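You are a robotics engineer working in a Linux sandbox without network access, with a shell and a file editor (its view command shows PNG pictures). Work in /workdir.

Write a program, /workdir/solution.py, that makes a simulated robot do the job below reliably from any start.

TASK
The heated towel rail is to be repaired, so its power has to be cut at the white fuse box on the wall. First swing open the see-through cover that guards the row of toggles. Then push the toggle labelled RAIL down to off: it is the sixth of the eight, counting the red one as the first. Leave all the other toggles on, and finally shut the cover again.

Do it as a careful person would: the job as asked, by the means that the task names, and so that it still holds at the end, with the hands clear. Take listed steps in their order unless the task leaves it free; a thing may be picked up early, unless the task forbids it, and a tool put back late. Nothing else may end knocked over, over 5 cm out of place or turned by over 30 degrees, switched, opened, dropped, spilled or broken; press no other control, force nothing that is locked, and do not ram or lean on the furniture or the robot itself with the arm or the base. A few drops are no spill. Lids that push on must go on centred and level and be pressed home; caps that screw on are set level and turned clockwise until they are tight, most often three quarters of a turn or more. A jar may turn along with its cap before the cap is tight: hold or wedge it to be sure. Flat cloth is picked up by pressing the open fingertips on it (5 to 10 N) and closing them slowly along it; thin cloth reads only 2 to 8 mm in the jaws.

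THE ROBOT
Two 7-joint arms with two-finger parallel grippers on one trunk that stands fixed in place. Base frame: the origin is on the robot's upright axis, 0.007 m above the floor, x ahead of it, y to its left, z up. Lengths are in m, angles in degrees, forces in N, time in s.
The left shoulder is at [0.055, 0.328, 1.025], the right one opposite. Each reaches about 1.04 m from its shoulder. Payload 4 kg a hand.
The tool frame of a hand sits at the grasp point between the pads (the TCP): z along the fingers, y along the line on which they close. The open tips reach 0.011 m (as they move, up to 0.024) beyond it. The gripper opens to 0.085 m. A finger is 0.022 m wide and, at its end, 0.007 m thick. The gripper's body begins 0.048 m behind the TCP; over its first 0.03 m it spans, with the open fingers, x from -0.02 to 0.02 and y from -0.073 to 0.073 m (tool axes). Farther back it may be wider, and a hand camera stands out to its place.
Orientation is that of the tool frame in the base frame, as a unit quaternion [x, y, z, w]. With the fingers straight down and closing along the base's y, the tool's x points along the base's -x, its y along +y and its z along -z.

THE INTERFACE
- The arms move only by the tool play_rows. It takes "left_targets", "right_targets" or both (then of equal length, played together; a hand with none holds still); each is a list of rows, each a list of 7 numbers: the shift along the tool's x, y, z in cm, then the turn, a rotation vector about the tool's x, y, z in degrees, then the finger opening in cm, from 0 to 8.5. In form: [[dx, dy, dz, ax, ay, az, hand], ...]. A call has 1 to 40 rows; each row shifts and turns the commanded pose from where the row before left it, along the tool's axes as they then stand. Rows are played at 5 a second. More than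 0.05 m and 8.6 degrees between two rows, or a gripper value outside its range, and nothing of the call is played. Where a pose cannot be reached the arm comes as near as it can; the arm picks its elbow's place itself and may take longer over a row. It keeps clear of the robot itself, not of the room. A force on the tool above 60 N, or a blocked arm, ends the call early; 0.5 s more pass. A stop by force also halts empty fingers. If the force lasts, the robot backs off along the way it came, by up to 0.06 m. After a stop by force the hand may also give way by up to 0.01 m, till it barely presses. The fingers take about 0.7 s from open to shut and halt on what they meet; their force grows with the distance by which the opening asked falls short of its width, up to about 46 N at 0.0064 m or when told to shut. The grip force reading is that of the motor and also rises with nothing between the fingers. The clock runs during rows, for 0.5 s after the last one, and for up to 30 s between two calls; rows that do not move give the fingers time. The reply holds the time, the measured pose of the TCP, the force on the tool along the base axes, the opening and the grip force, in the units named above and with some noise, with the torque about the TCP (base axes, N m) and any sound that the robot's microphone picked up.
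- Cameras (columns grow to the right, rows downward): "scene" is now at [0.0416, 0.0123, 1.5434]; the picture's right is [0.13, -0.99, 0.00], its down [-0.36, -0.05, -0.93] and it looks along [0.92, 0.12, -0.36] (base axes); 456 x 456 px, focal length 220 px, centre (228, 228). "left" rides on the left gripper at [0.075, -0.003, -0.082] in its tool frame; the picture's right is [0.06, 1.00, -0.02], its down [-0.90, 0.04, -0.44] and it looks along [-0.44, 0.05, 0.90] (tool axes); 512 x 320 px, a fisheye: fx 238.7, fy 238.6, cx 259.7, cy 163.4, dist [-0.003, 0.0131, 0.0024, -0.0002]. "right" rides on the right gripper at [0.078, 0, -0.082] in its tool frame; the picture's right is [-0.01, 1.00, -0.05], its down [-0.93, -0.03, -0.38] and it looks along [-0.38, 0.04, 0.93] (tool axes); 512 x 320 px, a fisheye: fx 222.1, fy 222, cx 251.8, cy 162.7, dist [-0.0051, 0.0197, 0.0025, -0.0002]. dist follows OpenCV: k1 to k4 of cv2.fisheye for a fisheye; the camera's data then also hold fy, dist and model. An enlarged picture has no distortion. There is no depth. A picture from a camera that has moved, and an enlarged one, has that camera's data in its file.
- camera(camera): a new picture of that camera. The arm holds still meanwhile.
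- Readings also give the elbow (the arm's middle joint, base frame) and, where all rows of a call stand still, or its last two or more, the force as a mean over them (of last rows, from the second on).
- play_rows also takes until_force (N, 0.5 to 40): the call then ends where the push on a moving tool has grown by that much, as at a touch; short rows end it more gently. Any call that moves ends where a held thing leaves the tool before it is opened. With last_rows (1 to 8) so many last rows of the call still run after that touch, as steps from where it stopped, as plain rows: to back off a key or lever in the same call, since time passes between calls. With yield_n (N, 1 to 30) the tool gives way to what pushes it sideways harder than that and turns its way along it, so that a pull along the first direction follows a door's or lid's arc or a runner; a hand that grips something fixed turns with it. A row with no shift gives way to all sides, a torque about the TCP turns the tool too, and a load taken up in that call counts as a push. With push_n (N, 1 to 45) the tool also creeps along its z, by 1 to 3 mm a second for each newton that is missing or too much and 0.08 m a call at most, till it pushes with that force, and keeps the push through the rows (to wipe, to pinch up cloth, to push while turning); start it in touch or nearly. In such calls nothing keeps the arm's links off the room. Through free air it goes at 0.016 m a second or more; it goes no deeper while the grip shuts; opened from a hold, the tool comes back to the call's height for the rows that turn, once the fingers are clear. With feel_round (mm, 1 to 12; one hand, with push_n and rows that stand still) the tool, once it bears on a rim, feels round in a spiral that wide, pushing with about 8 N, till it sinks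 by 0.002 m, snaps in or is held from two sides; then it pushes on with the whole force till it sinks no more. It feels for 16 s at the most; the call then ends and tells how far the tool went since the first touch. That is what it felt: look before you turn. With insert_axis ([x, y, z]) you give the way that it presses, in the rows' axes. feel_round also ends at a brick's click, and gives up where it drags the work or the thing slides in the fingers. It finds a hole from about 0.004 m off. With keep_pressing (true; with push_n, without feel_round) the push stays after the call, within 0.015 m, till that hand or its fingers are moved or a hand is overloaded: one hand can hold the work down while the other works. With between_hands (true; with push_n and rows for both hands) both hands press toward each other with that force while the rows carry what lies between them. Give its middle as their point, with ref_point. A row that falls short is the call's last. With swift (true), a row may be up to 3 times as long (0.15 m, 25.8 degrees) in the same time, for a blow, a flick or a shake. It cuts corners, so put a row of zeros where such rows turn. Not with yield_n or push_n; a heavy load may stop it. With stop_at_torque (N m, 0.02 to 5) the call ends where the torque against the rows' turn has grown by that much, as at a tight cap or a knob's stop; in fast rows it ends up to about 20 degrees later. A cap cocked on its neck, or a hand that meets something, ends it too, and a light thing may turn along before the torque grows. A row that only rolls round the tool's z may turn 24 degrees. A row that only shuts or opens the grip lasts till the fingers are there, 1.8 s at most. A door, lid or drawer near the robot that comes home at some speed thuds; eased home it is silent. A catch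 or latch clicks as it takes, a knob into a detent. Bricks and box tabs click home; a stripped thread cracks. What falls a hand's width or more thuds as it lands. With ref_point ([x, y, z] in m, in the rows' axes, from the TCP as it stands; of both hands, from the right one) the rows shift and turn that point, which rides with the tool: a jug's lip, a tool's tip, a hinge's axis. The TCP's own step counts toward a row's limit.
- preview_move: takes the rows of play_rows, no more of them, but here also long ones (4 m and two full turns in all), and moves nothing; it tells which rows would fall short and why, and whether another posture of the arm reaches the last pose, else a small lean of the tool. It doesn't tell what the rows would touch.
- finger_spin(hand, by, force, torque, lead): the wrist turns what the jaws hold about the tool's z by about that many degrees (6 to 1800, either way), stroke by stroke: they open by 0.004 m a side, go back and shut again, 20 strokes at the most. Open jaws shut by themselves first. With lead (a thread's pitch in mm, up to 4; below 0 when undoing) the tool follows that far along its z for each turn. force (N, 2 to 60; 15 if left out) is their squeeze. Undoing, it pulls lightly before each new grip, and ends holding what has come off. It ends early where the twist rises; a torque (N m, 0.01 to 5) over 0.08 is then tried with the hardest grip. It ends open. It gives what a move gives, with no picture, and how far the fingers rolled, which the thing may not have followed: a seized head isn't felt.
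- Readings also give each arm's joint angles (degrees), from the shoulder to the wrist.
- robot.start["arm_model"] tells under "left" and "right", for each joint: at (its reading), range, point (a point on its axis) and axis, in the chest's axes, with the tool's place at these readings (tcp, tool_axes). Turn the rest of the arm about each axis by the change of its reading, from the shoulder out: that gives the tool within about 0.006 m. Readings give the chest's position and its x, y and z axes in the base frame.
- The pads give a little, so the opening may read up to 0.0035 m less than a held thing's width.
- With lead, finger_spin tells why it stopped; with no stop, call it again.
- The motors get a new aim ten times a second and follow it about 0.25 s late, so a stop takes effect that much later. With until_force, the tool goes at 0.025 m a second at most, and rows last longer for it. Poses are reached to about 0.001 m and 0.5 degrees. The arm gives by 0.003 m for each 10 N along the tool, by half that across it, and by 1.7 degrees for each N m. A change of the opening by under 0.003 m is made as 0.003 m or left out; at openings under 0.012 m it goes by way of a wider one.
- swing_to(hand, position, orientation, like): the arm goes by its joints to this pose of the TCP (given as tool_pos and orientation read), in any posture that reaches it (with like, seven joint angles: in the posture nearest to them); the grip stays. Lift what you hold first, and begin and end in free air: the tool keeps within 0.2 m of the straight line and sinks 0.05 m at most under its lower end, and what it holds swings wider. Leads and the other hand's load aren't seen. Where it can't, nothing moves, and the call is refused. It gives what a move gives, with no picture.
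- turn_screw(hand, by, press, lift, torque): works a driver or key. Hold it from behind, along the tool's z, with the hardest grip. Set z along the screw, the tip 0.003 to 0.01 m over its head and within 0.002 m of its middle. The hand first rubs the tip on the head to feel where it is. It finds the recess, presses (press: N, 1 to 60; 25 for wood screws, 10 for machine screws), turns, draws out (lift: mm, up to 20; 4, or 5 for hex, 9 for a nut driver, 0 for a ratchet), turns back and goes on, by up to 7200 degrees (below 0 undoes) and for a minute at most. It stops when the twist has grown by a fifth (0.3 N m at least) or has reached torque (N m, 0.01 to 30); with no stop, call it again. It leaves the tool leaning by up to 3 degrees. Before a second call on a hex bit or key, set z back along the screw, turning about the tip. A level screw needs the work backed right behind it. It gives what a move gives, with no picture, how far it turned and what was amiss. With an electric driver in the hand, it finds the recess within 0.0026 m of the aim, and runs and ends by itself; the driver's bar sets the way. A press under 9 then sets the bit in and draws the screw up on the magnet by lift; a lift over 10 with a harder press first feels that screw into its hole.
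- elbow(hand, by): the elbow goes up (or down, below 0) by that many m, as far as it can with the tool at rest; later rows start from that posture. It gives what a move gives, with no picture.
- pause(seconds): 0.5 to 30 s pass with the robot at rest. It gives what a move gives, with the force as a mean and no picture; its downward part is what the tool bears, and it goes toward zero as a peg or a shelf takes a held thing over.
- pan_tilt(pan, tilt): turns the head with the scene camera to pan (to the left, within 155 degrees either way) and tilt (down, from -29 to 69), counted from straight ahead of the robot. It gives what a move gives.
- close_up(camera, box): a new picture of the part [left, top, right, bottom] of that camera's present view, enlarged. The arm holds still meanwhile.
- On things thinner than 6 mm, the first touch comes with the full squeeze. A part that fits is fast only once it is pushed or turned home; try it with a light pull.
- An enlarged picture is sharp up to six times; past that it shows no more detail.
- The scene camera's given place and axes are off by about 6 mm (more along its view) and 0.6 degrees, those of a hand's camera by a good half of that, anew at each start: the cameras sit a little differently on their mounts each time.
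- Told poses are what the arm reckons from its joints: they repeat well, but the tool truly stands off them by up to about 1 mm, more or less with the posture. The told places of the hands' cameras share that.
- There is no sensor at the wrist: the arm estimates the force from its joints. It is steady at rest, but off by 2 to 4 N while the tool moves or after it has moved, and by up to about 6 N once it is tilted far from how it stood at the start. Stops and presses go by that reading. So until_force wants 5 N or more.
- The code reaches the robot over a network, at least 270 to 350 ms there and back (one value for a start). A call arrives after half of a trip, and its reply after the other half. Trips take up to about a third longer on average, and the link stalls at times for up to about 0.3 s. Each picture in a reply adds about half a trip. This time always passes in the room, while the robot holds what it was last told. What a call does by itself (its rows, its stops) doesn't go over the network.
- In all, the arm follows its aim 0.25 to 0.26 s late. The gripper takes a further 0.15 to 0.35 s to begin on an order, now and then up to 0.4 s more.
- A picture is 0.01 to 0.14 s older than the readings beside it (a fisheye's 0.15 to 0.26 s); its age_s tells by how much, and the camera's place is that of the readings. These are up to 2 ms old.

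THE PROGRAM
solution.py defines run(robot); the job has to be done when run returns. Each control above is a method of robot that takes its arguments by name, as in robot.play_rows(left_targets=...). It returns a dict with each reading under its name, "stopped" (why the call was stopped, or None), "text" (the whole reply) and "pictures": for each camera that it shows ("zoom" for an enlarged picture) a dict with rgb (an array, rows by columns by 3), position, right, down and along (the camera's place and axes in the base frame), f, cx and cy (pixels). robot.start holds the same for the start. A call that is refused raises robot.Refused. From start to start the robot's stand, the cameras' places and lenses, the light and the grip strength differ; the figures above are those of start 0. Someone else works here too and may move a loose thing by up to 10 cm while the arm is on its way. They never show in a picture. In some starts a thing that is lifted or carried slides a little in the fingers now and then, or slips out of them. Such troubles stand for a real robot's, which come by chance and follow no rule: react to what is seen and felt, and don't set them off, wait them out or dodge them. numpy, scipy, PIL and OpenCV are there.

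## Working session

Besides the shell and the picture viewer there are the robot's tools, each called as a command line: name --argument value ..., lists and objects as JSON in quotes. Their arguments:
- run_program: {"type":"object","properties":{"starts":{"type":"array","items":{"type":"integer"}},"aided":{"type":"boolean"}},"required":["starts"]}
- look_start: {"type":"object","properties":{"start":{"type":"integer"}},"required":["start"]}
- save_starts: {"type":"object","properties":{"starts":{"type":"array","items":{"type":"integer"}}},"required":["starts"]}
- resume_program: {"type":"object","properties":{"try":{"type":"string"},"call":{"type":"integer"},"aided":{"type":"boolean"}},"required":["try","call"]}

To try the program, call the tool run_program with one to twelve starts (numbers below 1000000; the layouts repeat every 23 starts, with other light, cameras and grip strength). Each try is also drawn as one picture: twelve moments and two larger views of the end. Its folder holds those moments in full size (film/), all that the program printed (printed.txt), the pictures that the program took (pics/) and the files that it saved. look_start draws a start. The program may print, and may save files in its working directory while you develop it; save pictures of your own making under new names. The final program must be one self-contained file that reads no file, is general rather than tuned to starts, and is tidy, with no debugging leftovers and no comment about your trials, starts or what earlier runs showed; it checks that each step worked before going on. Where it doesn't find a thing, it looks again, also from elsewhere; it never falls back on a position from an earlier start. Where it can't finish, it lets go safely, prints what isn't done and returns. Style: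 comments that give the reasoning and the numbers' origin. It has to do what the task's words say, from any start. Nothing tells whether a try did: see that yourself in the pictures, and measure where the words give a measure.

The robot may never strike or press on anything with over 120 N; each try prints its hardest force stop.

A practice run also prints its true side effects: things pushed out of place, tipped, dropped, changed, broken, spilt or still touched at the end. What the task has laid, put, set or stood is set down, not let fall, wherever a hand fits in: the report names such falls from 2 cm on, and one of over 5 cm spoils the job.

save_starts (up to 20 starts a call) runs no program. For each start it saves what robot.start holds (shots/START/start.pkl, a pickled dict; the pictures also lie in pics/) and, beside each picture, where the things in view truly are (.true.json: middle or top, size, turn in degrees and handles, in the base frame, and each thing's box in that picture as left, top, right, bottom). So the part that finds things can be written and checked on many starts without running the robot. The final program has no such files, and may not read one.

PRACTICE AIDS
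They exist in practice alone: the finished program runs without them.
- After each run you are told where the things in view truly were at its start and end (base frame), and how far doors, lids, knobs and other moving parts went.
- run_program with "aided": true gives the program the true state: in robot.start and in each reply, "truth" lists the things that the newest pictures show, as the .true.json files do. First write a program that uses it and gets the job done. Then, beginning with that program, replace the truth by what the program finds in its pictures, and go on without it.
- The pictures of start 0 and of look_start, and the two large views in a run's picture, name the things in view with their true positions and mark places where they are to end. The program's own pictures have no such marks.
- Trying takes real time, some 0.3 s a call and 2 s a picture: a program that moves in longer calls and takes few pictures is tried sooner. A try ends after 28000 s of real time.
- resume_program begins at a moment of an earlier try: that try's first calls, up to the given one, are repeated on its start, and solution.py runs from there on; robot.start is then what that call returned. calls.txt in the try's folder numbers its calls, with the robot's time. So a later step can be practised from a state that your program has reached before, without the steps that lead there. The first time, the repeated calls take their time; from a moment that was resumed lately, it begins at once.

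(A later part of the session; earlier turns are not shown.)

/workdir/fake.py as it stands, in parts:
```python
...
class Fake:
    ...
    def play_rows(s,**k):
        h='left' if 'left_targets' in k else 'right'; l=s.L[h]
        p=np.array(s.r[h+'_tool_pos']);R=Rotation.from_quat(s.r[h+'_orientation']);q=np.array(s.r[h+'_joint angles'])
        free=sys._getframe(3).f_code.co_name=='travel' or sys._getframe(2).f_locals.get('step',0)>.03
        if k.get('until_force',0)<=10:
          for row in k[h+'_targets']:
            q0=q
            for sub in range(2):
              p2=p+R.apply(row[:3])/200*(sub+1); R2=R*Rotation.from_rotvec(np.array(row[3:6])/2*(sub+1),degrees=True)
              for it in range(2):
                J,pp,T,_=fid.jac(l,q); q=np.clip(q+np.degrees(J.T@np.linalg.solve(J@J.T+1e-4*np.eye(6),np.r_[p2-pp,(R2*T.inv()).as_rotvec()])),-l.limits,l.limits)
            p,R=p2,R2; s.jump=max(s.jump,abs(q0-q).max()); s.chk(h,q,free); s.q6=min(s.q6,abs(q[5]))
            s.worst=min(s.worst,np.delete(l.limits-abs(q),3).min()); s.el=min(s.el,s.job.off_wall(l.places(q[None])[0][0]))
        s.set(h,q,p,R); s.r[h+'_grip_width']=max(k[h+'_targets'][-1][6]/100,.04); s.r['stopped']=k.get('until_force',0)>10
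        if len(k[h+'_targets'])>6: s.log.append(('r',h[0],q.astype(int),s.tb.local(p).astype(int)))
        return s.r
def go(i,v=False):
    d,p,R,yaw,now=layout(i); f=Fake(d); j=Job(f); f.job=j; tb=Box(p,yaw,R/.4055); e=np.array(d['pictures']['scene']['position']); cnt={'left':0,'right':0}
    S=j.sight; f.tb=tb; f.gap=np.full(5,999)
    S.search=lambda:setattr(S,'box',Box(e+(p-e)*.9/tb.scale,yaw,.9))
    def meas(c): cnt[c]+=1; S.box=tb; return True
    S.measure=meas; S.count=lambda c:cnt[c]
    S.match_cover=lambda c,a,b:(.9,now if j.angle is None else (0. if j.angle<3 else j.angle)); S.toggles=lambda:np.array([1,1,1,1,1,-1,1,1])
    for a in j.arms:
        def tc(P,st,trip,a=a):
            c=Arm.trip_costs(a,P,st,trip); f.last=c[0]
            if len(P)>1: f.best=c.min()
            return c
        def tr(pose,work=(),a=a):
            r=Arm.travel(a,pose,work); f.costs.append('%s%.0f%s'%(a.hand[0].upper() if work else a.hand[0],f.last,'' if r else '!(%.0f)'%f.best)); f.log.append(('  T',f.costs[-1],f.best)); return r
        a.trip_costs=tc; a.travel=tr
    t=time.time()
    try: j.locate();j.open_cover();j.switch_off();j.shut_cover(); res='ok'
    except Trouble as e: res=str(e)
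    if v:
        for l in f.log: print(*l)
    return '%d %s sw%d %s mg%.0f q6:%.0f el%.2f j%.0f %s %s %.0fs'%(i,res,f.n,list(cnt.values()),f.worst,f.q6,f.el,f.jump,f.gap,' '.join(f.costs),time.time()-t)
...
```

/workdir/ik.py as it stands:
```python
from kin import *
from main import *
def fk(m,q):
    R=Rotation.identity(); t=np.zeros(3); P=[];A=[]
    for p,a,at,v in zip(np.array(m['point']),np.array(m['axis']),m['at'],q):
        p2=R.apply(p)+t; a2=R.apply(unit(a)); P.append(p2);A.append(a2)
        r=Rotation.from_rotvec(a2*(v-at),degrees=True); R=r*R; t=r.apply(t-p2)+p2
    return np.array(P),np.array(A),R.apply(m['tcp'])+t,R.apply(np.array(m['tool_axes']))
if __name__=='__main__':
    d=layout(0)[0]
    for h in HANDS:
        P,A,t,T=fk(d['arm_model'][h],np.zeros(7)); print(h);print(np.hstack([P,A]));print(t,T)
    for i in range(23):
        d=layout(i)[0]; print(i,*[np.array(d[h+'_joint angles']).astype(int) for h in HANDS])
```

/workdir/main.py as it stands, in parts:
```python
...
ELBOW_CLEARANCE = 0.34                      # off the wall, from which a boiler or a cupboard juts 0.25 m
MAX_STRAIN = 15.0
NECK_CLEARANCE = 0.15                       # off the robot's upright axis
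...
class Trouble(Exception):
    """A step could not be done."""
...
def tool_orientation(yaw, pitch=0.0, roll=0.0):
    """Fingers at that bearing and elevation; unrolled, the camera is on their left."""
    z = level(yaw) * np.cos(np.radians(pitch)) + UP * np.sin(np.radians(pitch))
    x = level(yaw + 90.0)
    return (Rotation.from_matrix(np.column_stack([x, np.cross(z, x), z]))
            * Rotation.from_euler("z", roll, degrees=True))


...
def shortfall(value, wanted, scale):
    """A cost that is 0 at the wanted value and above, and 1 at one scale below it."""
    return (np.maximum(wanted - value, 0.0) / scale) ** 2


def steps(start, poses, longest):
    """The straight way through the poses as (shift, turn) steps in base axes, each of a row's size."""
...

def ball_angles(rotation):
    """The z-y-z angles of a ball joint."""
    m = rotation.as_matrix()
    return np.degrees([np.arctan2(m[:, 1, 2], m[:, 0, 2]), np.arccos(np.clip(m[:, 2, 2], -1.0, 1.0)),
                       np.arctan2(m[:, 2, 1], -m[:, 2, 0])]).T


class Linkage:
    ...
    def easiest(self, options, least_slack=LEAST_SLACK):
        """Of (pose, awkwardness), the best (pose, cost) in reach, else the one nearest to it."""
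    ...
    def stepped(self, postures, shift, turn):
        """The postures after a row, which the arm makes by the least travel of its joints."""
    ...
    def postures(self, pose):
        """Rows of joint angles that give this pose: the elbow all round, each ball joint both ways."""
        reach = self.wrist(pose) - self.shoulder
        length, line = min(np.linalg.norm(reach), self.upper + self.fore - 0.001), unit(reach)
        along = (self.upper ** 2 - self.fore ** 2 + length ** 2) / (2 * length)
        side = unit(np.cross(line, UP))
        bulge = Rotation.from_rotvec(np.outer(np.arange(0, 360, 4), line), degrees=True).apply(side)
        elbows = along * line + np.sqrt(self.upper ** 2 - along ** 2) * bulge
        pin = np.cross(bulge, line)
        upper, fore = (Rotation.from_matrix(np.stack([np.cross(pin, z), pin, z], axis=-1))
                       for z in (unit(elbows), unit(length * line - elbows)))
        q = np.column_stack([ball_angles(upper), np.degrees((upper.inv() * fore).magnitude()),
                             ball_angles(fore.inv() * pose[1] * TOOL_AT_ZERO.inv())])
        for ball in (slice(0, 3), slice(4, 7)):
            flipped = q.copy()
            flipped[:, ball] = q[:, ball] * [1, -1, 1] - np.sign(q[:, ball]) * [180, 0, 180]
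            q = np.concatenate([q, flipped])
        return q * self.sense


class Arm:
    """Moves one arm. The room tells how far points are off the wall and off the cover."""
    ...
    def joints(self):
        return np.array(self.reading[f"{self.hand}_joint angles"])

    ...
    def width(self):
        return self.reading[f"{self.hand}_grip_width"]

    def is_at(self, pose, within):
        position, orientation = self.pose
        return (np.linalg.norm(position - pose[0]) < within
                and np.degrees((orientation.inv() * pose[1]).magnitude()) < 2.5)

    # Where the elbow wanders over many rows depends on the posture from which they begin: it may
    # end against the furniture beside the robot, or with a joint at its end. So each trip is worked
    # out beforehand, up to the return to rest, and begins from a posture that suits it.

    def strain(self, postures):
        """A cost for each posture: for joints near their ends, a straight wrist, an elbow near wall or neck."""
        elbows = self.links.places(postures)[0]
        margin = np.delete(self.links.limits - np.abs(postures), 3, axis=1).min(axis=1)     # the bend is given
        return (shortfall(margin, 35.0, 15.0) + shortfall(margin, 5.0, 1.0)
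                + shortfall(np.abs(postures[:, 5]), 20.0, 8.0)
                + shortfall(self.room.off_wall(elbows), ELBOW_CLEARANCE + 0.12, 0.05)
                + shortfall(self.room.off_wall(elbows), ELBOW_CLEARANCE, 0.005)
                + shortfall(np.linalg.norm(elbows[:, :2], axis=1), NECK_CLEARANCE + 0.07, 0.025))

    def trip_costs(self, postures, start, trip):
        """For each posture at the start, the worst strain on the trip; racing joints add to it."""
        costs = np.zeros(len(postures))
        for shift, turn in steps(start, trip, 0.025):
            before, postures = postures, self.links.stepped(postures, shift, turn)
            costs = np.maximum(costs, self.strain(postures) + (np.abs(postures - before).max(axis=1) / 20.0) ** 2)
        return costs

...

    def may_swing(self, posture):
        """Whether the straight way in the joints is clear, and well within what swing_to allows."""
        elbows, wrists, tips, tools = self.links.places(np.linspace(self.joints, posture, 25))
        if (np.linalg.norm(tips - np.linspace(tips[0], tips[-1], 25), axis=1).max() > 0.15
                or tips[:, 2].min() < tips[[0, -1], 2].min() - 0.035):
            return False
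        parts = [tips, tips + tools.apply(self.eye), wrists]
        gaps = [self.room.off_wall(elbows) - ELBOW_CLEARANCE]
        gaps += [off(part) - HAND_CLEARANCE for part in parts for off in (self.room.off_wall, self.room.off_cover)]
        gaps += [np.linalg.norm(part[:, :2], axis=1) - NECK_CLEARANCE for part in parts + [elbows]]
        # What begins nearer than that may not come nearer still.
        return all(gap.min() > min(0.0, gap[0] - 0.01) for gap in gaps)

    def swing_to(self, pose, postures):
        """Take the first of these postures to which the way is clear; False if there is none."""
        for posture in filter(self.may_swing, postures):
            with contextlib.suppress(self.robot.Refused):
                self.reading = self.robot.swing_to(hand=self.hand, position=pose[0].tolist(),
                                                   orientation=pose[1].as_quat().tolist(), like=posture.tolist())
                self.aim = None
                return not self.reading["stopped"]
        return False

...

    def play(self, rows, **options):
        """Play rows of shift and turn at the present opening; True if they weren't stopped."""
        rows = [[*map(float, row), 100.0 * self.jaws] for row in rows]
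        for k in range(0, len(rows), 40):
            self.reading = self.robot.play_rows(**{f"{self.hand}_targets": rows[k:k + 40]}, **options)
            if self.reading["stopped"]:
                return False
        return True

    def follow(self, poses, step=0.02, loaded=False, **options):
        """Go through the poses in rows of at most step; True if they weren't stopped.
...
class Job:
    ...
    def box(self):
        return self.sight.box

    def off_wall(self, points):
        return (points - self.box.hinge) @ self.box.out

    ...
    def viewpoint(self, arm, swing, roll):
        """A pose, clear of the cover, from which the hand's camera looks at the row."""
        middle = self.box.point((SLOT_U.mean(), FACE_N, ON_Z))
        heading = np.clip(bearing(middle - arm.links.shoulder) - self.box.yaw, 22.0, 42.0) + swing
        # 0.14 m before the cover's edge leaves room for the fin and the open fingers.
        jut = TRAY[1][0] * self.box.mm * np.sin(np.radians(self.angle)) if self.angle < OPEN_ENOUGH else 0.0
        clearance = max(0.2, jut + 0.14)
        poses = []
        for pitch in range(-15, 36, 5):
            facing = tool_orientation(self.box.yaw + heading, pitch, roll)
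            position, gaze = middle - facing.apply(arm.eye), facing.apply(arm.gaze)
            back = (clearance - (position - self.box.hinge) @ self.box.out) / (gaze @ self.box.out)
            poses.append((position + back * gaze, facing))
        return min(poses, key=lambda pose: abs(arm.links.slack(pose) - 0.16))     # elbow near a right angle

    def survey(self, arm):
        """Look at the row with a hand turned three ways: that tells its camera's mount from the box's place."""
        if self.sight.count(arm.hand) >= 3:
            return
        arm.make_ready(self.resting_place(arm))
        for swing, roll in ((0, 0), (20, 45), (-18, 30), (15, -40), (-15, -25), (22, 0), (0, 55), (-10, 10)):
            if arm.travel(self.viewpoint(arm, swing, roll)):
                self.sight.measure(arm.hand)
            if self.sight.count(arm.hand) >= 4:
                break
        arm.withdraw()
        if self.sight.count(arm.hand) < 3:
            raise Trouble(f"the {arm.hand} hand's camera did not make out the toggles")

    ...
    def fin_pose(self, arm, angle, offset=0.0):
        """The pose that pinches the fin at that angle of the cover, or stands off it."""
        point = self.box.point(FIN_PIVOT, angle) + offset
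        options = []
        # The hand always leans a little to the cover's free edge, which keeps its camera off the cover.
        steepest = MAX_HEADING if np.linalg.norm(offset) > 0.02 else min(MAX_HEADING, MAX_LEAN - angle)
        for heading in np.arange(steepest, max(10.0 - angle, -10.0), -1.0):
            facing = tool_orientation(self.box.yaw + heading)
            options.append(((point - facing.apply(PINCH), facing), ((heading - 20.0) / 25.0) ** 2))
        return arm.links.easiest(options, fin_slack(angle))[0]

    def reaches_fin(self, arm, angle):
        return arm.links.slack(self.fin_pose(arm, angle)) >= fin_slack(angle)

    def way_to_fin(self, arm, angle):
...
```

```bash
cd /workdir && for i in 18 3 12 4; do (OMP_NUM_THREADS=1 python3 fake.py $i > f$i.txt &) ; done; sleep 45; for i in 18 3 12; do head -17 f$i.txt | sed 's/  */ /g'| cut -c1-70; echo; done; sed -n 12,60p f4.txt | sed 's/  */ /g'| cut -c1-70
```

```text
S l [107 -30 74 105 29 84 140]
S l [ 106 -28 76 105 27 82 -125]
r l [ 96 5 56 80 45 25 -140] [238 294 75]
 T l0 0.051825720922307694
r l [ 106 -28 76 105 27 82 -125] [ 110 716 -323]
S l [ 50 1 53 105 -1 73 -86]
S l [ 50 1 53 105 -1 73 -86]
r l [ 81 25 11 77 100 71 -151] [385 266 40]
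 T l4 1.952637829234748
r l [ 50 1 53 105 -1 73 -86] [ 110 716 -323]
r l [ 58 11 51 76 -80 32 11] [153 266 94]
 T l1 0.04558074921709562
r l [ 56 2 59 105 -1 73 -86] [ 110 716 -323]
S l [ 55 52 121 105 -44 104 -22]
r l [ 78 78 158 79 -103 80 -123] [304 266 -4]
 T l12 12.124341528187838
r l [ 54 53 122 105 -44 105 -21] [ 110 716 -323]

S l [112 -37 73 110 35 83 133]
S l [ 110 -34 75 110 33 81 -134]
S l [ -67 37 -106 110 35 83 -137]
r l [ -18 33 -82 74 81 36 -139] [252 238 27]
 T l0 0.031162226911717276
r l [ 11 29 -60 74 109 59 -132] [315 214 45]
 T l0 0.04612653040990004
r l [-55 4 -58 110 4 67 -94] [ 313 749 -329]
S l [ 55 4 61 110 -4 67 -82]
r l [ 30 42 43 78 -139 68 55] [149 214 -41]
 T l1 0.9976019836368321
r l [ 57 5 63 110 -5 67 -82] [ 313 749 -329]
S l [ 53 57 121 110 -47 103 -18]
r l [ 71 74 139 77 -113 71 -109] [335 214 -20]
 T l4 4.297393302819672
r l [ 52 58 122 110 -47 104 -16] [ 313 749 -329]
S l [ 71 21 94 110 -22 72 -59]

S l [-101 -10 -86 90 -10 90 -74]
r l [-68 -10 -63 72 -54 35 -49] [305 275 17]
 T l0 0.24060303187717436
r l [-101 -7 -89 90 -7 89 -78] [ 327 554 -357]
S l [ 59 1 61 90 -1 88 -87]
r l [ 71 12 39 74 92 31 -141] [327 188 9]
 T l0 0.28217250612331424
r l [ 60 1 63 90 -1 88 -87] [ 327 554 -357]
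S l [-61 1 -61 90 1 88 -90]
r l [ -25 31 -36 77 -125 47 81] [166 188 -63]
 T l1 0.7767288776433133
r l [-62 1 -62 90 1 88 -90] [ 327 554 -357]
S l [-122 -42 -59 90 -38 109 -33]
r l [-112 -62 -43 81 -113 60 -94] [296 188 -59]
 T l6 5.769167447043165
r l [-123 -43 -58 90 -39 110 -32] [ 327 554 -357]
 T L1387!(1) 1.1414301952608208

r l [-64 1 -64 90 1 88 -90] [ 323 599 -351]
S l [-122 -42 -59 90 -38 109 -33]
r l [-105 -59 -34 79 -108 71 -99] [336 241 -39]
 T l13 12.916354023021261
r l [-123 -43 -58 90 -39 110 -32] [ 323 599 -351]
S r [ 116 25 125 99 -20 96 -170]
S r [129 19 128 99 -15 92 89]
S r [113 27 126 99 -22 97 102]
 T r35!(34) 34.313891996257624
S r [156 11 142 99 -7 90 76]
S r [156 11 142 99 -7 90 76]
r r [125 31 126 76 -31 25 47] [454 241 68]
 T r5 3.3629869903542526
r r [157 11 142 99 -7 90 76] [ 720 240 -352]
S r [116 25 126 99 -20 96 99]
S r [116 25 126 99 -20 96 99]
 T r45!(40) 39.56512898358022
S r [147 13 136 99 -9 90 79]
r r [127 21 101 78 25 34 84] [417 241 -53]
 T r2 1.524307980138052
r r [148 13 137 99 -8 90 79] [ 720 240 -352]
 T r68!(37) 37.25154487939888
r r [127 22 112 74 -4 29 73] [419 241 10]
 T r2 1.5200551008832277
r r [149 13 137 99 -8 90 79] [ 719 239 -352]
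S r [113 27 126 99 -22 97 102]
 T r47!(47) 47.04485646986891
 T r41!(40) 40.103153248210965
S l [ -61 40 -118 90 36 107 -141]
r l [ -55 16 -125 86 87 39 -159] [437 265 0]
 T L3 1.8410859763576746
r l [ -2 24 -75 64 90 36 -150] [388 131 0]
r l [ -53 19 -107 80 74 23 -142] [327 252 0]
r l [ -64 37 -123 81 70 31 -121] [229 346 0]
r l [ -59 51 -127 67 64 42 -95] [106 403 0]
r l [ -39 54 -131 22 58 63 -55] [-29 416 0]
r l [ -62 56 -130 46 62 53 -74] [-56 555 0]
r l [ -69 30 -110 90 29 99 -128] [ 323 599 -351]
S r [147 13 136 99 -9 90 79]
 T R24!(24) 23.8127216910836
r l [ -62 56 -131 47 63 53 -74] [-56 555 0]
 T L2 1.231295081417053
r l [ -38 54 -132 22 58 63 -55] [-29 416 0]
r l [ -60 49 -127 71 66 40 -100] [127 397 0]
r l [ -63 32 -121 83 72 29 -129] [264 320 0]
r l [ -27 17 -85 74 79 26 -149] [362 196 0]
r l [ 16 36 -70 44 92 39 -136] [404 44 0]
r l [ 16 36 -70 44 92 39 -136] [404 44 0]
r l [ -10 13 -77 74 85 34 -159] [447 180 0]
```

```bash
cd /workdir && python3 - <<'E'
s=open('main.py').read()
s=s.replace('''def ball_angles(rotation):''','''def legs(start, end):
    """The straight way, cut into [from, to] pairs of poses 0.16 m and 45 degrees apart at most."""
    shift, turn = end[0] - start[0], (end[1] * start[1].inv()).as_rotvec(degrees=True)
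    count = int(max(np.linalg.norm(shift) / 0.16, np.linalg.norm(turn) / 45.0)) + 1
    poses = [(start[0] + share * shift, Rotation.from_rotvec(share * turn, degrees=True) * start[1])
             for share in np.linspace(0.0, 1.0, count + 1)]
    return [poses[k:k + 2] for k in range(count)]


def swing_costs(postures, others):
    """A cost for going from each posture to each of the others: small changes are nearly free."""
    return (((postures[:, None] - others) / 60.0) ** 2).sum(axis=2)


def ball_angles(rotation):''')
a=s.index('    # Where the elbow wanders'); b=s.index('    def strain(self')
s=s[:a]+'''    # Over many rows the elbow wanders, till it meets the furniture beside the robot or a joint comes
    # to its end. So a long way goes in legs, between which the posture is set right, the tool at rest.

'''+s[b:]
a=s.index('    def trip_costs('); b=s.index('    def may_swing(self')
s=s[:a]+'''    def outlook(self, postures, leg, plan):
        """For each posture, the worst strain on the leg, plus the least cost of the planned legs after it."""
        costs = np.zeros(len(postures))
        for shift, turn in steps(leg[0], leg[1:], 0.025):
            before, postures = postures, self.links.stepped(postures, shift, turn)
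            racing = (np.abs(postures - before).max(axis=1) / 25.0) ** 2
            costs = np.maximum(costs, self.strain(postures) + racing)
        if plan:
            next_postures, next_costs = plan[0]
            costs += (swing_costs(postures, next_postures) + next_costs).min(axis=1)
        return costs

    def travel(self, pose, work=(), most=np.inf):
        """Go through free air to where the work begins, unless it costs more than most; True if it did."""
        way = legs(self.pose, pose)
        ahead = [[pose, *work]] + (legs([pose, *work][-1], self.rest) if self.rest else [])
        plan = []       # for each leg, the postures from which it may begin and what the rest then costs
        for leg in reversed(way + ahead):
            postures = self.links.postures(leg[0])
            plan.insert(0, (postures, self.outlook(postures, leg, plan)))
        self.cost = (plan[0][1] + swing_costs(self.joints[None], plan[0][0])).min()
        if self.cost > most:
            return False
        for leg in way:
            postures, costs = plan.pop(0)
            for _ in range(3):      # a swing may be refused, or end short of the posture asked
                totals = costs + swing_costs(self.joints[None], postures)[0]
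                better = np.argsort(totals)[:np.sum(totals + 1.0 < self.outlook(self.joints[None], leg, plan))]
                if not self.take_posture(postures[better]):
                    break
            if not self.follow(leg[1:], step=0.035):
                break
        return self.is_at(pose, 0.01)

'''+s[b:]
a=s.index('    def swing_to(self, pose, postures):'); b=s.index('    def play(self, rows')
s=s[:a]+'''    def take_posture(self, postures):
        """Swing on the spot into the first of these postures that is clear; False if none is."""
        posture = next(filter(self.may_swing, postures), None)
        if posture is not None:
            position, orientation = self.pose
            with contextlib.suppress(self.robot.Refused):
                self.reading = self.robot.swing_to(hand=self.hand, position=position.tolist(),
                                                   orientation=orientation.as_quat().tolist(), like=posture.tolist())
        return posture is not None

    def make_ready(self, position):
        """Take the hanging hand to its resting place, and there roll it till its camera is on the left."""
        hanging = tool_orientation(0.0, -90.0)
        roll = (hanging.inv() * self.pose[1]).as_rotvec(degrees=True)[2]
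        if abs(self.joints[6] - self.links.sense[6] * roll) > 180.0:    # the last joint must go the long way
            roll -= np.copysign(360.0, roll)
        for share in (1.0, 0.5, 0.0):
            pose = position, hanging * Rotation.from_euler("z", share * roll, degrees=True)
            if not self.is_at(pose, 0.01):
                self.travel(pose)
        self.rest = position, hanging
        self.withdraw()

    def withdraw(self):
        """Leave the work the way it came, and go to rest."""
        way, self.way_back = self.way_back, []
        if way and not self.follow(way, step=0.012):
            self.follow(way[-1:], step=0.012)
        if self.rest and not any(self.is_at(self.rest, 0.02) or self.travel(self.rest) for _ in range(2)):
            raise Trouble(f"the {self.hand} arm did not get to its rest")

'''+s[b:]
s=s.replace('if arm.travel(self.viewpoint(arm, swing, roll)):','if arm.travel(self.viewpoint(arm, swing, roll), most=MAX_STRAIN):').replace('MAX_STRAIN = 15.0','MAX_STRAIN = 30.0')
open('main.py','w').write(s)
f=open('fake.py').read()
a=f.index('        def tc(P'); b=f.index('    t=time.time()')
f=f[:a]+'''        def tr(pose,work=(),most=np.inf,a=a):
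            r=Arm.travel(a,pose,work,most)
            if work or most<999 or not r: f.costs.append('%s%.0f%s'%(a.hand[0].upper() if work else a.hand[0],a.cost,'' if r else '!'))
            f.log.append(('  T',a.cost,r)); return r
        a.travel=tr
'''+f[b:]
f=f.replace(">6: s.log",">2: s.log")
open('fake.py','w').write(f)
E
OMP_NUM_THREADS=1 python3 fake.py
```

```text
gaps: boiler safe arms neck cover
0 ok sw14 [4, 0] mg0 q6:0 el0.45 j32 [368  89 316 151  70] l0 l1 l1 l6 L1 L11 L25 47s
1 ok sw8 [4, 0] mg13 q6:0 el0.55 j22 [396  81 315 125 152] l0 l5 l7 l10 L7 L1 L6 48s
2 ok sw14 [4, 4] mg12 q6:18 el0.37 j30 [192  98 245 158 120] l1 l8 l8 l9 r4 r3 r2 r2 L3 R3 L4 R3 75s
3 ok sw10 [4, 0] mg21 q6:1 el0.58 j27 [404  79 276 150 152] l0 l4 l7 l3 L1 L3 L7 52s
4 ok sw26 [4, 4] mg0 q6:9 el0.31 j31 [ 75  74 127  42 126] l1 l1 l6 l5 r31! r5 r40! r1 r28 r29 L3 R16 L3 72s
5 ok sw10 [4, 0] mg21 q6:1 el0.54 j29 [412  86 332 178 148] l0 l1 l4 l8 L1 L3 L5 46s
6 ok sw14 [4, 0] mg17 q6:0 el0.50 j27 [339  82 245  12 138] l0 l1 l2 l9 L5 L4 L7 47s
7 ok sw14 [4, 4] mg12 q6:15 el0.36 j27 [139  95 234 179 120] l1 l4 l7 l7 r3 r5 r16 r2 L3 R5 L3 R9 74s
8 ok sw28 [4, 4] mg6 q6:12 el0.35 j27 [106  92 228 123 151] l1 l6 l4 l2 r14 r10 r24 r4 L3 R9 L3 R19 73s
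9 ok sw20 [4, 4] mg0 q6:5 el0.44 j37 [132  89 209 111 144] l6 l15 l3 l2 r2 r2 r4 r10 R30 L5 R12 L4 R7 79s
10 ok sw7 [4, 0] mg18 q6:0 el0.55 j27 [414  82 349 191 151] l1 l6 l4 l2 L2 L1 L6 47s
11 ok sw29 [4, 4] mg1 q6:6 el0.39 j39 [110  90 153  97 151] l13 l7 l26 l15 r4 r8 r6 r11 R6 L18 R2 L21 R3 80s
12 ok sw8 [4, 0] mg18 q6:17 el0.56 j17 [466  93 365 208 143] l1 l1 l6 l4 L3 L3 L3 46s
13 ok sw8 [4, 0] mg19 q6:1 el0.57 j24 [418  87 298 172 146] l1 l3 l7 l9 L7 L2 L6 47s
14 ok sw14 [4, 4] mg0 q6:8 el0.35 j81 [151  87  61 169  84] l6 l27 l4 l2 r1 r1 r5 r5 R8 L3 R2 L25 R4 80s
15 ok sw11 [4, 0] mg23 q6:0 el0.55 j33 [420  88 358 182 140] l0 l1 l0 l9 L2 L4 L6 42s
16 ok sw1 [4, 0] mg14 q6:16 el0.45 j16 [364  91 600 220 108] l1 l1 l1 l3 L1 L1 L1 48s
17 ok sw1 [4, 0] mg16 q6:15 el0.44 j19 [377  90 599 207 104] l1 l1 l1 l2 L1 L1 L1 42s
18 ok sw13 [4, 0] mg21 q6:1 el0.57 j26 [409  88 153 159 134] l0 l9 l2 l2 L1 L7 L1 48s
19 ok sw22 [4, 4] mg9 q6:1 el0.38 j28 [125  85 243 149 151] l2 l9 l6 l2 r14 r5 r6 r3 R9 L3 R6 L3 R9 41s
20 ok sw9 [4, 0] mg16 q6:8 el0.59 j26 [456  95 382 221 139] l1 l1 l4 l8 L3 L3 L3 44s
21 ok sw18 [4, 4] mg10 q6:4 el0.30 j29 [ 94  92 261 137 130] l2 l7 l5 l2 r20 r5 r5 r3 L3 R5 L3 R11 39s
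22 ok sw7 [4, 0] mg10 q6:3 el0.59 j19 [455  96 363 216 136] l1 l2 l1 l11 L4 L3 L3 43s
```

```bash
cd /workdir && python3 - <<'E'
s=open('main.py').read()
s=s.replace('''    return (((postures[:, None] - others) / 60.0) ** 2).sum(axis=2)
''','''    # The joints that bend throw the tool farther off its spot than those that twist.
    size = (((postures[:, None] - others) / [150, 45, 150, 45, 100, 40, 100]) ** 2).sum(axis=2)
    return size + size ** 3
''')
s=s.replace('''                + shortfall(np.abs(postures[:, 5]), 20.0, 8.0)
''','').replace('/ 0.16, np.linalg.norm(turn) / 45.0','/ 0.12, np.linalg.norm(turn) / 35.0').replace('0.16 m and 45','0.12 m and 35').replace('np.arange(0, 360, 4)','np.arange(0, 360, 5)')
s=s.replace('''        return q * self.sense
''','''        return q[(np.abs(q) < self.limits + 10.0).all(axis=1)] * self.sense
''')
open('main.py','w').write(s)
E
OMP_NUM_THREADS=1 python3 fake.py
```

```text
gaps: boiler safe arms neck cover
0 ok sw7 [4, 0] mg17 q6:0 el0.56 j37 [426  89 388 197 145] l0 l1 l1 l2 L1 L1 L1 32s
1 ok sw23 [4, 0] mg0 q6:0 el0.47 j53 [316  81 233  85 152] l0 l2 l24 l9 L4 L16 L46 33s
2 ok sw13 [4, 4] mg12 q6:18 el0.37 j32 [188  98 245 160 125] l1 l4 l6 l55! l4 r2 r2 r1 r2 L2 R2 L1 R3 51s
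3 ok sw9 [4, 0] mg21 q6:1 el0.58 j34 [404  79 276 150 152] l0 l1 l6 l2 L0 L1 L1 36s
4 ok sw30 [4, 4] mg0 q6:4 el0.34 j31 [ 89  74 145 131 134] l1 l1 l5 l5 r30 r15 r28 r13 L3 R16 L4 44s
5 ok sw14 [4, 0] mg0 q6:1 el0.55 j20 [409  86 325 190  72] l0 l1 l5 l1 L1 L8 L28 31s
6 ok sw9 [4, 0] mg0 q6:1 el0.53 j28 [420  82 376 180 138] l0 l0 l2 l3 L1 L2 L49 31s
7 ok sw9 [4, 4] mg12 q6:15 el0.38 j26 [138  95 234 174 120] l1 l2 l8 l20 r1 r1 r1 r2 L3 R2 L3 R3 48s
8 ok sw34 [4, 4] mg3 q6:2 el0.36 j27 [104  92 228 133 151] l1 l4 l16 l3 r14 r7 r14 r5 L3 R8 L3 R11 50s
9 ok sw17 [4, 4] mg0 q6:4 el0.39 j42 [142  89 228 126 133] l2 l56! l3 l2 l1 r1 r1 r6 r5 R4 L3 R1 L2 R4 59s
10 ok sw5 [4, 0] mg22 q6:0 el0.55 j23 [421  82 357 205 151] l1 l2 l1 l2 L1 L1 L1 33s
11 ok sw24 [3, 4] mg0 q6:6 el0.38 j31 [110  90 153 160 143] l15 l7 l123! l178! l134! l130! l8 l511! r1 r3 r4 r7 R3 L3 R1 L2 R2 66s
12 ok sw8 [4, 0] mg18 q6:7 el0.56 j17 [466  93 365 207 143] l1 l1 l15 l12 L3 L3 L3 32s
13 ok sw26 [4, 0] mg0 q6:2 el0.48 j25 [338  87 224  68  84] l0 l2 l16 l7 L1 L23 L64 36s
14 ok sw10 [4, 4] mg0 q6:0 el0.38 j42 [151  87 215 199 114] l4 l3 l2 l1 r1 r1 r3 r4 R1 L1 R1 L1 R2 55s
15 ok sw6 [4, 0] mg0 q6:0 el0.60 j31 [420  88 358 198 140] l0 l1 l1 l8 L1 L1 L1 30s
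16 ok sw1 [4, 0] mg14 q6:16 el0.44 j15 [364  91 600 221 108] l1 l1 l1 l3 L2 L1 L2 32s
17 ok sw2 [4, 0] mg21 q6:15 el0.49 j16 [377  90 599 214 103] l1 l1 l1 l2 L1 L1 L1 29s
18 ok sw14 [4, 0] mg18 q6:0 el0.62 j25 [415  88 153 133 138] l0 l7 l1 l11 L1 L2 L1 34s
19 ok sw25 [4, 4] mg9 q6:0 el0.37 j31 [124  85 243 156 151] l1 l2 l1 l2 r4 r3 r5 r3 R6 L3 R4 L3 R5 26s
20 ok sw4 [4, 0] mg16 q6:2 el0.60 j21 [456  95 382 201 139] l1 l1 l1 l3 L3 L3 L3 32s
21 ok sw12 [4, 4] mg10 q6:3 el0.37 j27 [132  92 261 171 130] l1 l2 l1 l2 r6 r3 r5 r3 L1 R4 L1 R5 25s
22 ok sw8 [4, 0] mg0 q6:1 el0.58 j23 [455  96 363 216 136] l1 l1 l1 l4 L4 L3 L3 31s
```

```bash
cd /workdir && for i in 5 11 4; do OMP_NUM_THREADS=1 python3 fake.py $i > f$i.txt & done; wait; c() { sed 's/  */ /g; s/\[ /[/g'| cut -c1-60; }; sed -n 12,50p f5.txt | c; echo; head -26 f11.txt | c; echo; grep -v " l " f4.txt | sed -n 8,45p | c
```

```text
r l [-103 2 -122 88 0 33 -90] [266 333 -27]
r l [-113 -6 -125 83 -37 21 -56] [258 256 47]
 T 0.26573551109708443 True
r l [-84 -13 -99 79 -2 22 -78] [298 245 69]
S l [-97 -7 -123 79 26 24 -100]
r l [-85 -14 -115 75 45 33 -104] [338 235 90]
 T 0.6877590637935713 True
S l [6 12 -52 75 82 56 -119]
r l [-32 10 -62 84 46 11 -90] [247 235 62]
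r l [-45 48 -99 75 45 21 -55] [156 235 35]
 T 4.912533276682027 True
r l [-41 18 -68 92 24 -5 -91] [216 235 21]
S l [-44 22 -76 92 -24 -5 -37]
r l [-14 7 -47 96 -71 -15 -33] [276 235 8]
r l [0 9 -52 89 -98 -43 -31] [337 235 -4]
 T 1.2747037237771708 True
r l [-17 -2 -50 95 -147 -31 13] [329 316 -69]
S l [-62 6 -105 95 -129 -39 0]
r l [-66 20 -117 98 -131 -56 11] [321 398 -133]
r l [-66 29 -118 100 -136 -69 23] [313 480 -198]
r l [-66 35 -115 102 -140 -80 32] [305 562 -262]
r l [-64 40 -108 106 -141 -88 39] [297 643 -327]
 T 0.6336002957482684 True
r l [-68 35 -122 107 -138 -79 35] [327 567 -261]
r l [-70 30 -132 109 -129 -68 28] [358 490 -196]
r l [-72 24 -136 111 -115 -55 18] [388 414 -130]
r l [-74 15 -135 113 -92 -41 0] [419 338 -65]
r l [-73 2 -124 111 -51 -32 -41] [449 261 0]
 T 0.5785401974911969 True
r l [-96 -14 -129 99 -25 -18 -76] [416 171 0]
r l [-110 -21 -139 89 -18 -15 -85] [394 111 0]
r l [-115 -3 -142 107 -2 -20 -90] [334 244 0]
r l [-122 3 -127 112 47 -27 -130] [230 348 0]
r l [-145 -14 -113 102 66 -63 -159] [96 407 0]
r l [-175 -37 -121 73 58 -86 -175] [-51 415 0]
r l [-175 -41 -104 79 49 -105 -175] [-91 570 0]
r l [-173 -35 -92 88 72 -102 -175] [-13 585 -65]
S l [-174 -44 -80 88 61 -113 175]
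r l [-162 -46 -64 95 80 -117 175] [64 599 -130]

r l [102 -23 72 92 22 94 116] [146 728 -369]
r l [94 -14 77 92 13 90 94] [146 728 -369]
r l [84 -5 77 92 5 89 72] [146 728 -369]
r l [76 -3 73 92 3 88 41] [146 728 -369]
 T 1.5201568918295838 True
r l [71 -2 69 92 2 88 9] [146 728 -369]
r l [68 -2 67 92 2 88 -24] [146 728 -369]
r l [66 -2 65 92 1 88 -57] [146 728 -369]
r l [64 -1 63 92 1 88 -91] [146 728 -369]
 T 1.1001274668312357 True
r l [69 -10 46 88 11 82 -109] [171 658 -311]
r l [70 -11 34 85 20 73 -121] [196 587 -252]
r l [71 -8 27 84 31 61 -131] [221 517 -194]
r l [70 -4 22 83 46 47 -143] [246 447 -136]
S l [-13 -6 -50 83 30 41 -132]
r l [-9 6 -67 81 80 43 -166] [271 377 -77]
S l [-14 28 -105 81 106 73 -164]
S l [-1 45 -123 81 129 96 -152]
r l [6 48 -112 74 146 79 -154] [296 307 -19]
 T 15.092179200672946 True
r l [22 52 -86 65 163 82 -146] [320 247 -59]
S l [27 40 -58 65 144 74 -162]
r l [42 57 -40 43 160 77 -147] [344 188 -100]
 T 7.109852237531956 True
 T 122.6387084341603 False
 T 177.91723401267421 False

S r [88 9 100 92 -8 89 -166]
S r [111 15 121 96 -13 91 -170]
 T 13.93403461735122 True
r r [130 18 128 99 -14 92 -147] [720 240 -352]
r r [141 15 133 99 -10 91 -119] [720 240 -352]
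S r [123 21 126 99 -17 94 -108]
r r [135 16 130 99 -12 91 -82] [720 240 -352]
r r [145 13 135 99 -9 90 -54] [720 240 -352]
 T 7.075388918736135 True
S r [123 21 126 99 -17 94 -40]
r r [135 16 130 99 -12 91 -15] [720 240 -352]
r r [145 13 135 99 -9 90 13] [720 240 -352]
S r [123 21 126 99 -17 94 26]
r r [135 16 130 99 -12 91 52] [720 240 -352]
r r [145 13 135 99 -9 90 80] [720 240 -352]
 T 3.18227050661108 True
r r [144 22 128 98 -8 72 72] [629 240 -317]
S r [151 19 129 98 -3 71 66]
r r [139 28 114 101 2 48 54] [538 240 -283]
S r [164 9 115 101 37 57 22]
r r [123 24 80 104 60 39 -5] [447 240 -248]
S r [100 11 42 104 77 58 -14]
S r [65 8 0 104 82 67 -16]
r r [64 26 5 98 110 75 -38] [356 241 -213]
r r [60 47 14 77 126 84 -48] [266 241 -179]
 T 29.52293406744067 True
r r [61 26 7 88 122 73 -51] [328 241 -96]
S r [80 29 37 88 114 62 -57]
r r [87 8 33 87 105 53 -46] [391 241 -14]
S r [116 23 85 87 91 32 -50]
r r [166 10 124 76 61 35 -18] [454 241 68]
 T 14.934598778191516 True
S r [164 10 123 76 59 34 -17]
r r [107 26 79 78 79 34 -48] [374 241 7]
S r [82 13 30 78 100 55 -48]
S r [71 12 16 78 103 58 -47]
r r [67 35 20 65 107 69 -53] [294 241 -52]
r r [58 65 23 26 104 77 -38] [214 241 -112]
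```

```bash
cd /workdir && python3 - <<'E'
s=open('main.py').read()
s=s.replace('''        plan = []       # for each leg, the postures from which it may begin and what the rest then costs
''','''        # For each leg, the postures from which it may begin and what all that follows then costs.
        # It has to end as it began: with the wrist bent backward, the joints beside it have no room left.
        postures = self.links.postures(ahead[-1][-1])
        plan = [(postures, 10.0 * (postures[:, 5] < 0))]
''').replace('MAX_STRAIN = 30.0','MAX_STRAIN = 20.0')
a=s.index('        poses = []\n        for pitch in range(-15'); b=s.index('    def survey')
s=s[:a]+'''        options = []
        for pitch in range(-20, 26, 5):
            facing = tool_orientation(self.box.yaw + heading, pitch, roll)
            position, gaze = middle - facing.apply(arm.eye), facing.apply(arm.gaze)
            nearest = (clearance - self.off_wall(position)) / -(gaze @ self.box.out)
            # Looking up gains reach, but bends the wrist backward; from farther off there is less to see.
            options += [((position - (nearest + back) * gaze, facing), ((pitch + 8) / 15) ** 2 + (back / 0.06) ** 2)
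                        for back in np.arange(0.0, 0.25, 0.02)]
        return arm.links.easiest(options, 0.04)[0]

'''+s[b:]
open('main.py','w').write(s)
E
OMP_NUM_THREADS=1 python3 fake.py
```

```text
gaps: boiler safe arms neck cover
0 ok sw19 [4, 0] mg0 q6:0 el0.45 j30 [316  89 229  89  71] l0 l0 l6 l11 L1 L1211 L65 32s
1 ok sw30 [4, 0] mg0 q6:0 el0.47 j27 [316  81 233  85 152] l0 l1 l5 l10 L9 L26 L56 34s
2 ok sw8 [4, 4] mg13 q6:8 el0.37 j22 [195  98 242 158 134] l1 l1 l1 l16 r1 r1 r1 r1 L14 R2 L14 R3 51s
3 ok sw7 [4, 0] mg21 q6:0 el0.58 j38 [398  79 269 187 152] l1 l4 l1 l11 L0 L1 L3 37s
4 ok sw18 [4, 4] mg4 q6:11 el0.35 j22 [101  74 229 147 136] l1 l1 l4 l5 r15 r8 r24! r1 r23! r2 L1 R16 L2 50s
5 ok sw6 [4, 0] mg6 q6:1 el0.62 j24 [411  86 328 190 148] l1 l0 l1 l13 L2 L1 L6 32s
6 ok sw15 [4, 0] mg0 q6:1 el0.44 j33 [323  82 282 156 138] l0 l0 l2 l9 L4 L2 L3 32s
7 ok sw6 [4, 4] mg0 q6:4 el0.40 j30 [146  95 191 173 136] l1 l1 l1 l11 r1 r0 r1 r1 L2 R2 L3 R3 50s
8 ok sw26 [4, 4] mg4 q6:5 el0.36 j18 [104  92 195 133 151] l1 l1 l1 l2 r6 r2 r9 r5 L1 R8 L1 R11 50s
9 ok sw11 [4, 4] mg0 q6:1 el0.45 j26 [234  89 187 142 139] l1 l1 l2 l14 r1 r1 r2 r2 R4 L14 R1 L14 R4 54s
10 ok sw26 [4, 0] mg0 q6:0 el0.48 j21 [317  82 237  92 151] l0 l0 l6 l4 L2 L28 L56 34s
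11 ok sw16 [4, 4] mg0 q6:1 el0.44 j32 [110  90 142 160 151] l1 l1 l1 l14 r1 r1 r1 r3 R2 L14 R1 L14 R2 54s
12 ok sw5 [4, 0] mg4 q6:12 el0.54 j25 [466  93 363 164 143] l1 l1 l6 l3 L1 L1 L1 33s
13 ok sw26 [4, 0] mg0 q6:1 el0.48 j28 [338  87 224  68  84] l0 l1 l6 l17 L1 L33 L74 34s
14 ok sw8 [4, 4] mg18 q6:1 el0.39 j28 [151  87 224 175 151] l1 l1 l3 l8 r0 r1 r2 r2 R1 L1 R1 L1 R2 54s
15 ok sw10 [4, 0] mg0 q6:0 el0.55 j21 [420  88 371 171 138] l0 l0 l0 l16 L1 L2 L4 28s
16 ok sw1 [4, 0] mg20 q6:20 el0.44 j14 [364  91 600 197 108] l2 l2 l1 l3 L2 L1 L2 30s
17 ok sw2 [4, 0] mg23 q6:15 el0.49 j19 [377  90 599 207 103] l1 l2 l1 l2 L1 L1 L1 28s
18 ok sw19 [4, 0] mg0 q6:0 el0.54 j24 [417  88 153  21 148] l0 l3 l1 l28! l0 L39 L28 L189 35s
19 ok sw16 [4, 4] mg9 q6:1 el0.37 j28 [125  85 217 167 151] l1 l1 l2 l6 r1 r1 r4 r2 R6 L1 R4 L1 R5 27s
20 ok sw5 [4, 0] mg17 q6:5 el0.58 j40 [456  95 371 137 139] l1 l1 l3 l13 L1 L1 L2 32s
21 ok sw15 [4, 4] mg10 q6:0 el0.37 j30 [132  92 229 171 138] l1 l1 l3 l4 r1 r1 r3 r2 L1 R4 L1 R5 26s
22 ok sw4 [4, 0] mg24 q6:8 el0.58 j17 [457  96 369 182 133] l1 l1 l1 l4 L1 L1 L2 31s
```

```bash
cd /workdir && for i in 0 10 9; do OMP_NUM_THREADS=1 python3 fake.py $i > f$i.txt & done; wait; c() { sed 's/  */ /g; s/\[ /[/g'| cut -c1-56; }; sed -n 10,48p f0.txt | c; echo; sed -n 12,34p f10.txt | c; echo; grep -v " r " f9.txt | sed -n 14,40p | c
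```

```text
r l [-102 11 -125 89 20 37 -105] [282 369 -55]
r l [-77 6 -96 87 9 12 -93] [266 288 30]
 T 0.4029468006343566 True
S l [-77 5 -95 87 6 12 -91]
r l [-85 -9 -97 76 7 24 -84] [300 268 67]
S l [-90 -5 -108 76 20 25 -93]
r l [-93 -16 -109 64 25 37 -85] [334 249 104]
 T 0.2707612574253255 True
r l [-143 -8 -146 67 -30 28 -27] [236 249 87]
S l [-30 11 -52 67 15 26 -58]
r l [-42 35 -75 50 1 41 -26] [138 249 71]
 T 5.606389812707045 True
r l [-50 20 -72 80 -12 10 -51] [202 249 34]
S l [-38 13 -48 80 -57 16 -15]
r l [-35 7 -59 93 -75 -11 -26] [267 249 -1]
r l [-18 10 -64 94 -86 -44 -41] [332 249 -37]
 T 11.347401800246487 True
S l [-26 17 -81 94 -80 -53 -40]
r l [-60 22 -115 97 -108 -55 -8] [331 339 -106]
r l [-63 33 -124 97 -123 -73 12] [330 430 -175]
r l [-63 39 -123 96 -133 -88 26] [329 521 -244]
S l [-73 29 -117 96 -144 -78 37]
r l [-67 34 -108 100 -147 -91 46] [328 611 -313]
 T 11.265699869940699 True
r l [-74 29 -125 99 -141 -80 42] [357 527 -235]
r l [-78 26 -136 102 -128 -65 33] [385 443 -156]
r l [-82 19 -139 105 -108 -46 18] [414 359 -78]
r l [-85 6 -132 106 -63 -30 -24] [442 274 0]
 T 0.7662407608332541 True
r l [-103 -10 -130 94 -38 -13 -60] [411 187 0]
r l [-119 -17 -142 85 -29 -9 -71] [389 129 0]
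r l [-134 -1 -154 102 1 -12 -91] [325 255 0]
r l [-136 3 -133 105 63 -25 -148] [222 352 0]
r l [-157 -13 -119 94 72 -59 -167] [91 408 0]
r l [-175 -37 -117 67 56 -87 -175] [-51 415 0]
r l [-175 -38 -104 75 50 -104 -175] [-90 565 0]
r l [-175 -32 -95 80 74 -100 -175] [-6 574 -62]
r l [-161 -29 -78 86 95 -98 -175] [77 583 -125]
r l [-153 -44 -55 91 102 -115 -175] [161 593 -188]

r l [-135 -18 -127 62 -63 36 -42] [247 254 61]
 T 0.22380139354304285 True
r l [-115 -24 -110 56 -38 33 -53] [289 229 88]
S l [-131 -16 -145 56 0 28 -76]
r l [-116 -24 -131 48 20 35 -81] [332 205 115]
 T 0.4844653096198077 True
S l [-108 -33 -99 48 -20 35 -60]
r l [-146 -20 -150 57 -49 23 -14] [244 205 87]
S l [-128 -30 -106 57 -85 38 -2]
r l [-163 -39 -127 42 -111 61 9] [157 205 58]
 T 6.272524832456409 True
S l [-158 -47 -95 42 -136 71 1]
r l [-135 -44 -89 66 -128 59 -12] [198 205 32]
r l [-117 -43 -84 74 -114 41 -41] [238 205 6]
S l [-123 -58 -62 74 -127 59 -55]
r l [-114 -58 -58 71 -104 54 -97] [279 205 -18]
 T 4.217336213382037 True
S l [-119 -64 -47 71 -113 64 -101]
r l [-117 -58 -47 80 -104 84 -86] [296 297 -77]
r l [-118 -52 -47 84 -92 100 -73] [313 390 -135]
S l [-111 -46 -55 84 -82 89 -73]
r l [-114 -42 -56 86 -68 99 -61] [330 482 -193]
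S l [-94 -20 -75 86 -39 72 -81]

r l [75 -1 37 67 21 59 -117] [254 435 -100]
r l [74 5 38 62 22 46 -117] [271 366 -37]
r l [69 13 38 55 19 32 -116] [288 297 26]
 T 0.7088448819406441 True
S l [53 11 13 55 34 34 -124]
r l [67 23 25 52 64 39 -134] [315 251 10]
S l [54 22 0 52 79 46 -137]
r l [61 35 8 45 96 54 -134] [342 206 -6]
 T 0.7768235862307474 True
r l [41 23 3 57 88 19 -138] [254 206 5]
r l [-7 37 -71 43 42 21 -62] [167 206 16]
 T 1.6135875994256137 True
S l [1 30 -37 43 -16 18 -27]
r l [33 22 6 59 -27 0 -58] [209 206 -6]
S l [29 22 0 59 -76 -2 -6]
r l [39 23 -4 61 -84 -27 -17] [252 206 -30]
r l [48 29 -7 50 -94 -49 -26] [295 206 -54]
 T 13.861860562887477 True
r l [39 14 -13 67 -114 -47 -11] [277 290 -104]
r l [26 4 -16 76 -142 -48 15] [259 375 -154]
S l [-17 12 -76 76 -123 -57 4]
r l [-56 11 -106 80 -144 -63 25] [241 459 -205]
r l [-64 20 -116 83 -146 -78 33] [222 543 -255]
r l [-67 27 -117 86 -148 -91 40] [204 627 -305]
r l [-69 33 -114 91 -149 -101 47] [186 711 -355]
 T 13.03379640776703 True
 T 1.381805067850414 True
```

```bash
cd /workdir && python3 - <<'E'
s=open('main.py').read()
s=s.replace('''shortfall(margin, 5.0, 1.0)
''','''shortfall(margin, 5.0, 1.0)
                + shortfall(np.maximum(postures[:, 5], 0.0), 22.0, 6.0)
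''')
a=s.index('        # For each leg, the postures from which'); b=s.index('        for leg in reversed(way + ahead):')
s=s[:a]+'''        plan = []       # for each leg, the postures from which it may begin and what all then costs
'''+s[b:]
s=s.replace('((0, 0), (20, 45), (-18, 30), (15, -40), (-15, -25), (22, 0), (0, 55), (-10, 10))','((0, 0), (20, 45), (-15, 30), (0, -35), (22, 0), (0, 55), (-15, -25), (12, 20))')
open('main.py','w').write(s)
E
OMP_NUM_THREADS=1 python3 fake.py
```

```text
gaps: boiler safe arms neck cover
0 ok sw15 [4, 0] mg4 q6:1 el0.55 j27 [426  89 377 180 139] l0 l0 l0 l9 L12 L2 L12 30s
1 ok sw16 [4, 0] mg0 q6:20 el0.56 j19 [400  81 346 162 152] l0 l1 l3 l0 L8 L2 L8 32s
2 ok sw6 [4, 4] mg14 q6:17 el0.35 j17 [193  98 258 152 134] l1 l1 l1 l2 r1 r1 r1 r1 L1 R2 L1 R3 48s
3 ok sw27 [4, 0] mg3 q6:1 el0.55 j21 [404  79 276 158 152] l1 l7 l1 l15 L21 L4 L19 35s
4 ok sw21 [4, 4] mg4 q6:12 el0.35 j26 [101  74 214 144 136] l1 l1 l3 l1 r15 r8 r23! r12 r6 L4 R16 L3 44s
5 ok sw21 [4, 0] mg0 q6:18 el0.55 j24 [410  86 329 217 147] l2 l1 l0 l20! l13 L23 L5 L16 31s
6 ok sw16 [4, 0] mg0 q6:23 el0.49 j26 [420  82 376 245 138] l0 l0 l1 l0 L20 L3 L13 30s
7 ok sw8 [4, 4] mg7 q6:6 el0.38 j19 [146  95 197 180 136] l1 l1 l1 l2 r1 r0 r1 r1 L5 R2 L5 R3 46s
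8 ok sw28 [4, 4] mg4 q6:9 el0.36 j18 [104  92 226 133 151] l1 l1 l1 l2 r6 r2 r10 r3 L3 R8 L3 R11 50s
9 ok sw5 [4, 4] mg15 q6:15 el0.45 j26 [234  89 187 153 151] l1 l1 l1 l3 r1 r1 r1 r1 R4 L4 R1 L3 R4 55s
10 ok sw15 [4, 0] mg0 q6:15 el0.57 j21 [421  82 352 174 151] l0 l0 l5 l1 L6 L1 L6 34s
11 ok sw7 [4, 4] mg17 q6:14 el0.44 j22 [110  90 148 141 151] l1 l1 l1 l4 r1 r1 r1 r1 R2 L2 R1 L2 R2 54s
12 ok sw6 [4, 0] mg14 q6:17 el0.56 j25 [466  93 365 175 143] l1 l1 l5 l1 L3 L1 L3 33s
13 ok sw15 [4, 0] mg0 q6:18 el0.58 j21 [407  87 285 158 148] l0 l2 l4 l1 L11 L4 L10 34s
14 ok sw16 [4, 4] mg12 q6:20 el0.40 j25 [151  87 241 170 151] l1 l1 l2 l6 r0 r1 r1 r1 R1 L4 R2 L4 R2 56s
15 ok sw13 [4, 0] mg0 q6:1 el0.54 j26 [419  88 339 105 137] l0 l0 l1 l3 L13 L2 L14 29s
16 ok sw1 [4, 0] mg22 q6:19 el0.44 j13 [364  91 600 291 108] l2 l2 l1 l1 L2 L1 L2 31s
17 ok sw1 [4, 0] mg23 q6:15 el0.49 j15 [377  90 599 317 103] l1 l2 l1 l1 L1 L1 L1 30s
18 ok sw22 [4, 0] mg0 q6:7 el0.54 j29 [417  88 153   3 148] l0 l3 l0 l14 L53 L20 L52 33s
19 ok sw20 [4, 4] mg9 q6:11 el0.37 j26 [124  85 245 162 151] l1 l1 l3 l3 r1 r1 r3 r1 R6 L3 R4 L3 R5 29s
20 ok sw6 [4, 0] mg0 q6:6 el0.54 j31 [456  95 382 193 128] l1 l1 l3 l1 L6 L1 L5 31s
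21 ok sw20 [4, 4] mg10 q6:9 el0.37 j17 [129  92 229 170 138] l1 l1 l7 l1 r1 r1 r3 r1 L3 R4 L2 R5 27s
22 ok sw6 [4, 0] mg0 q6:10 el0.53 j32 [458  96 380 202 127] l1 l1 l2 l1 L4 L1 L3 31s
```

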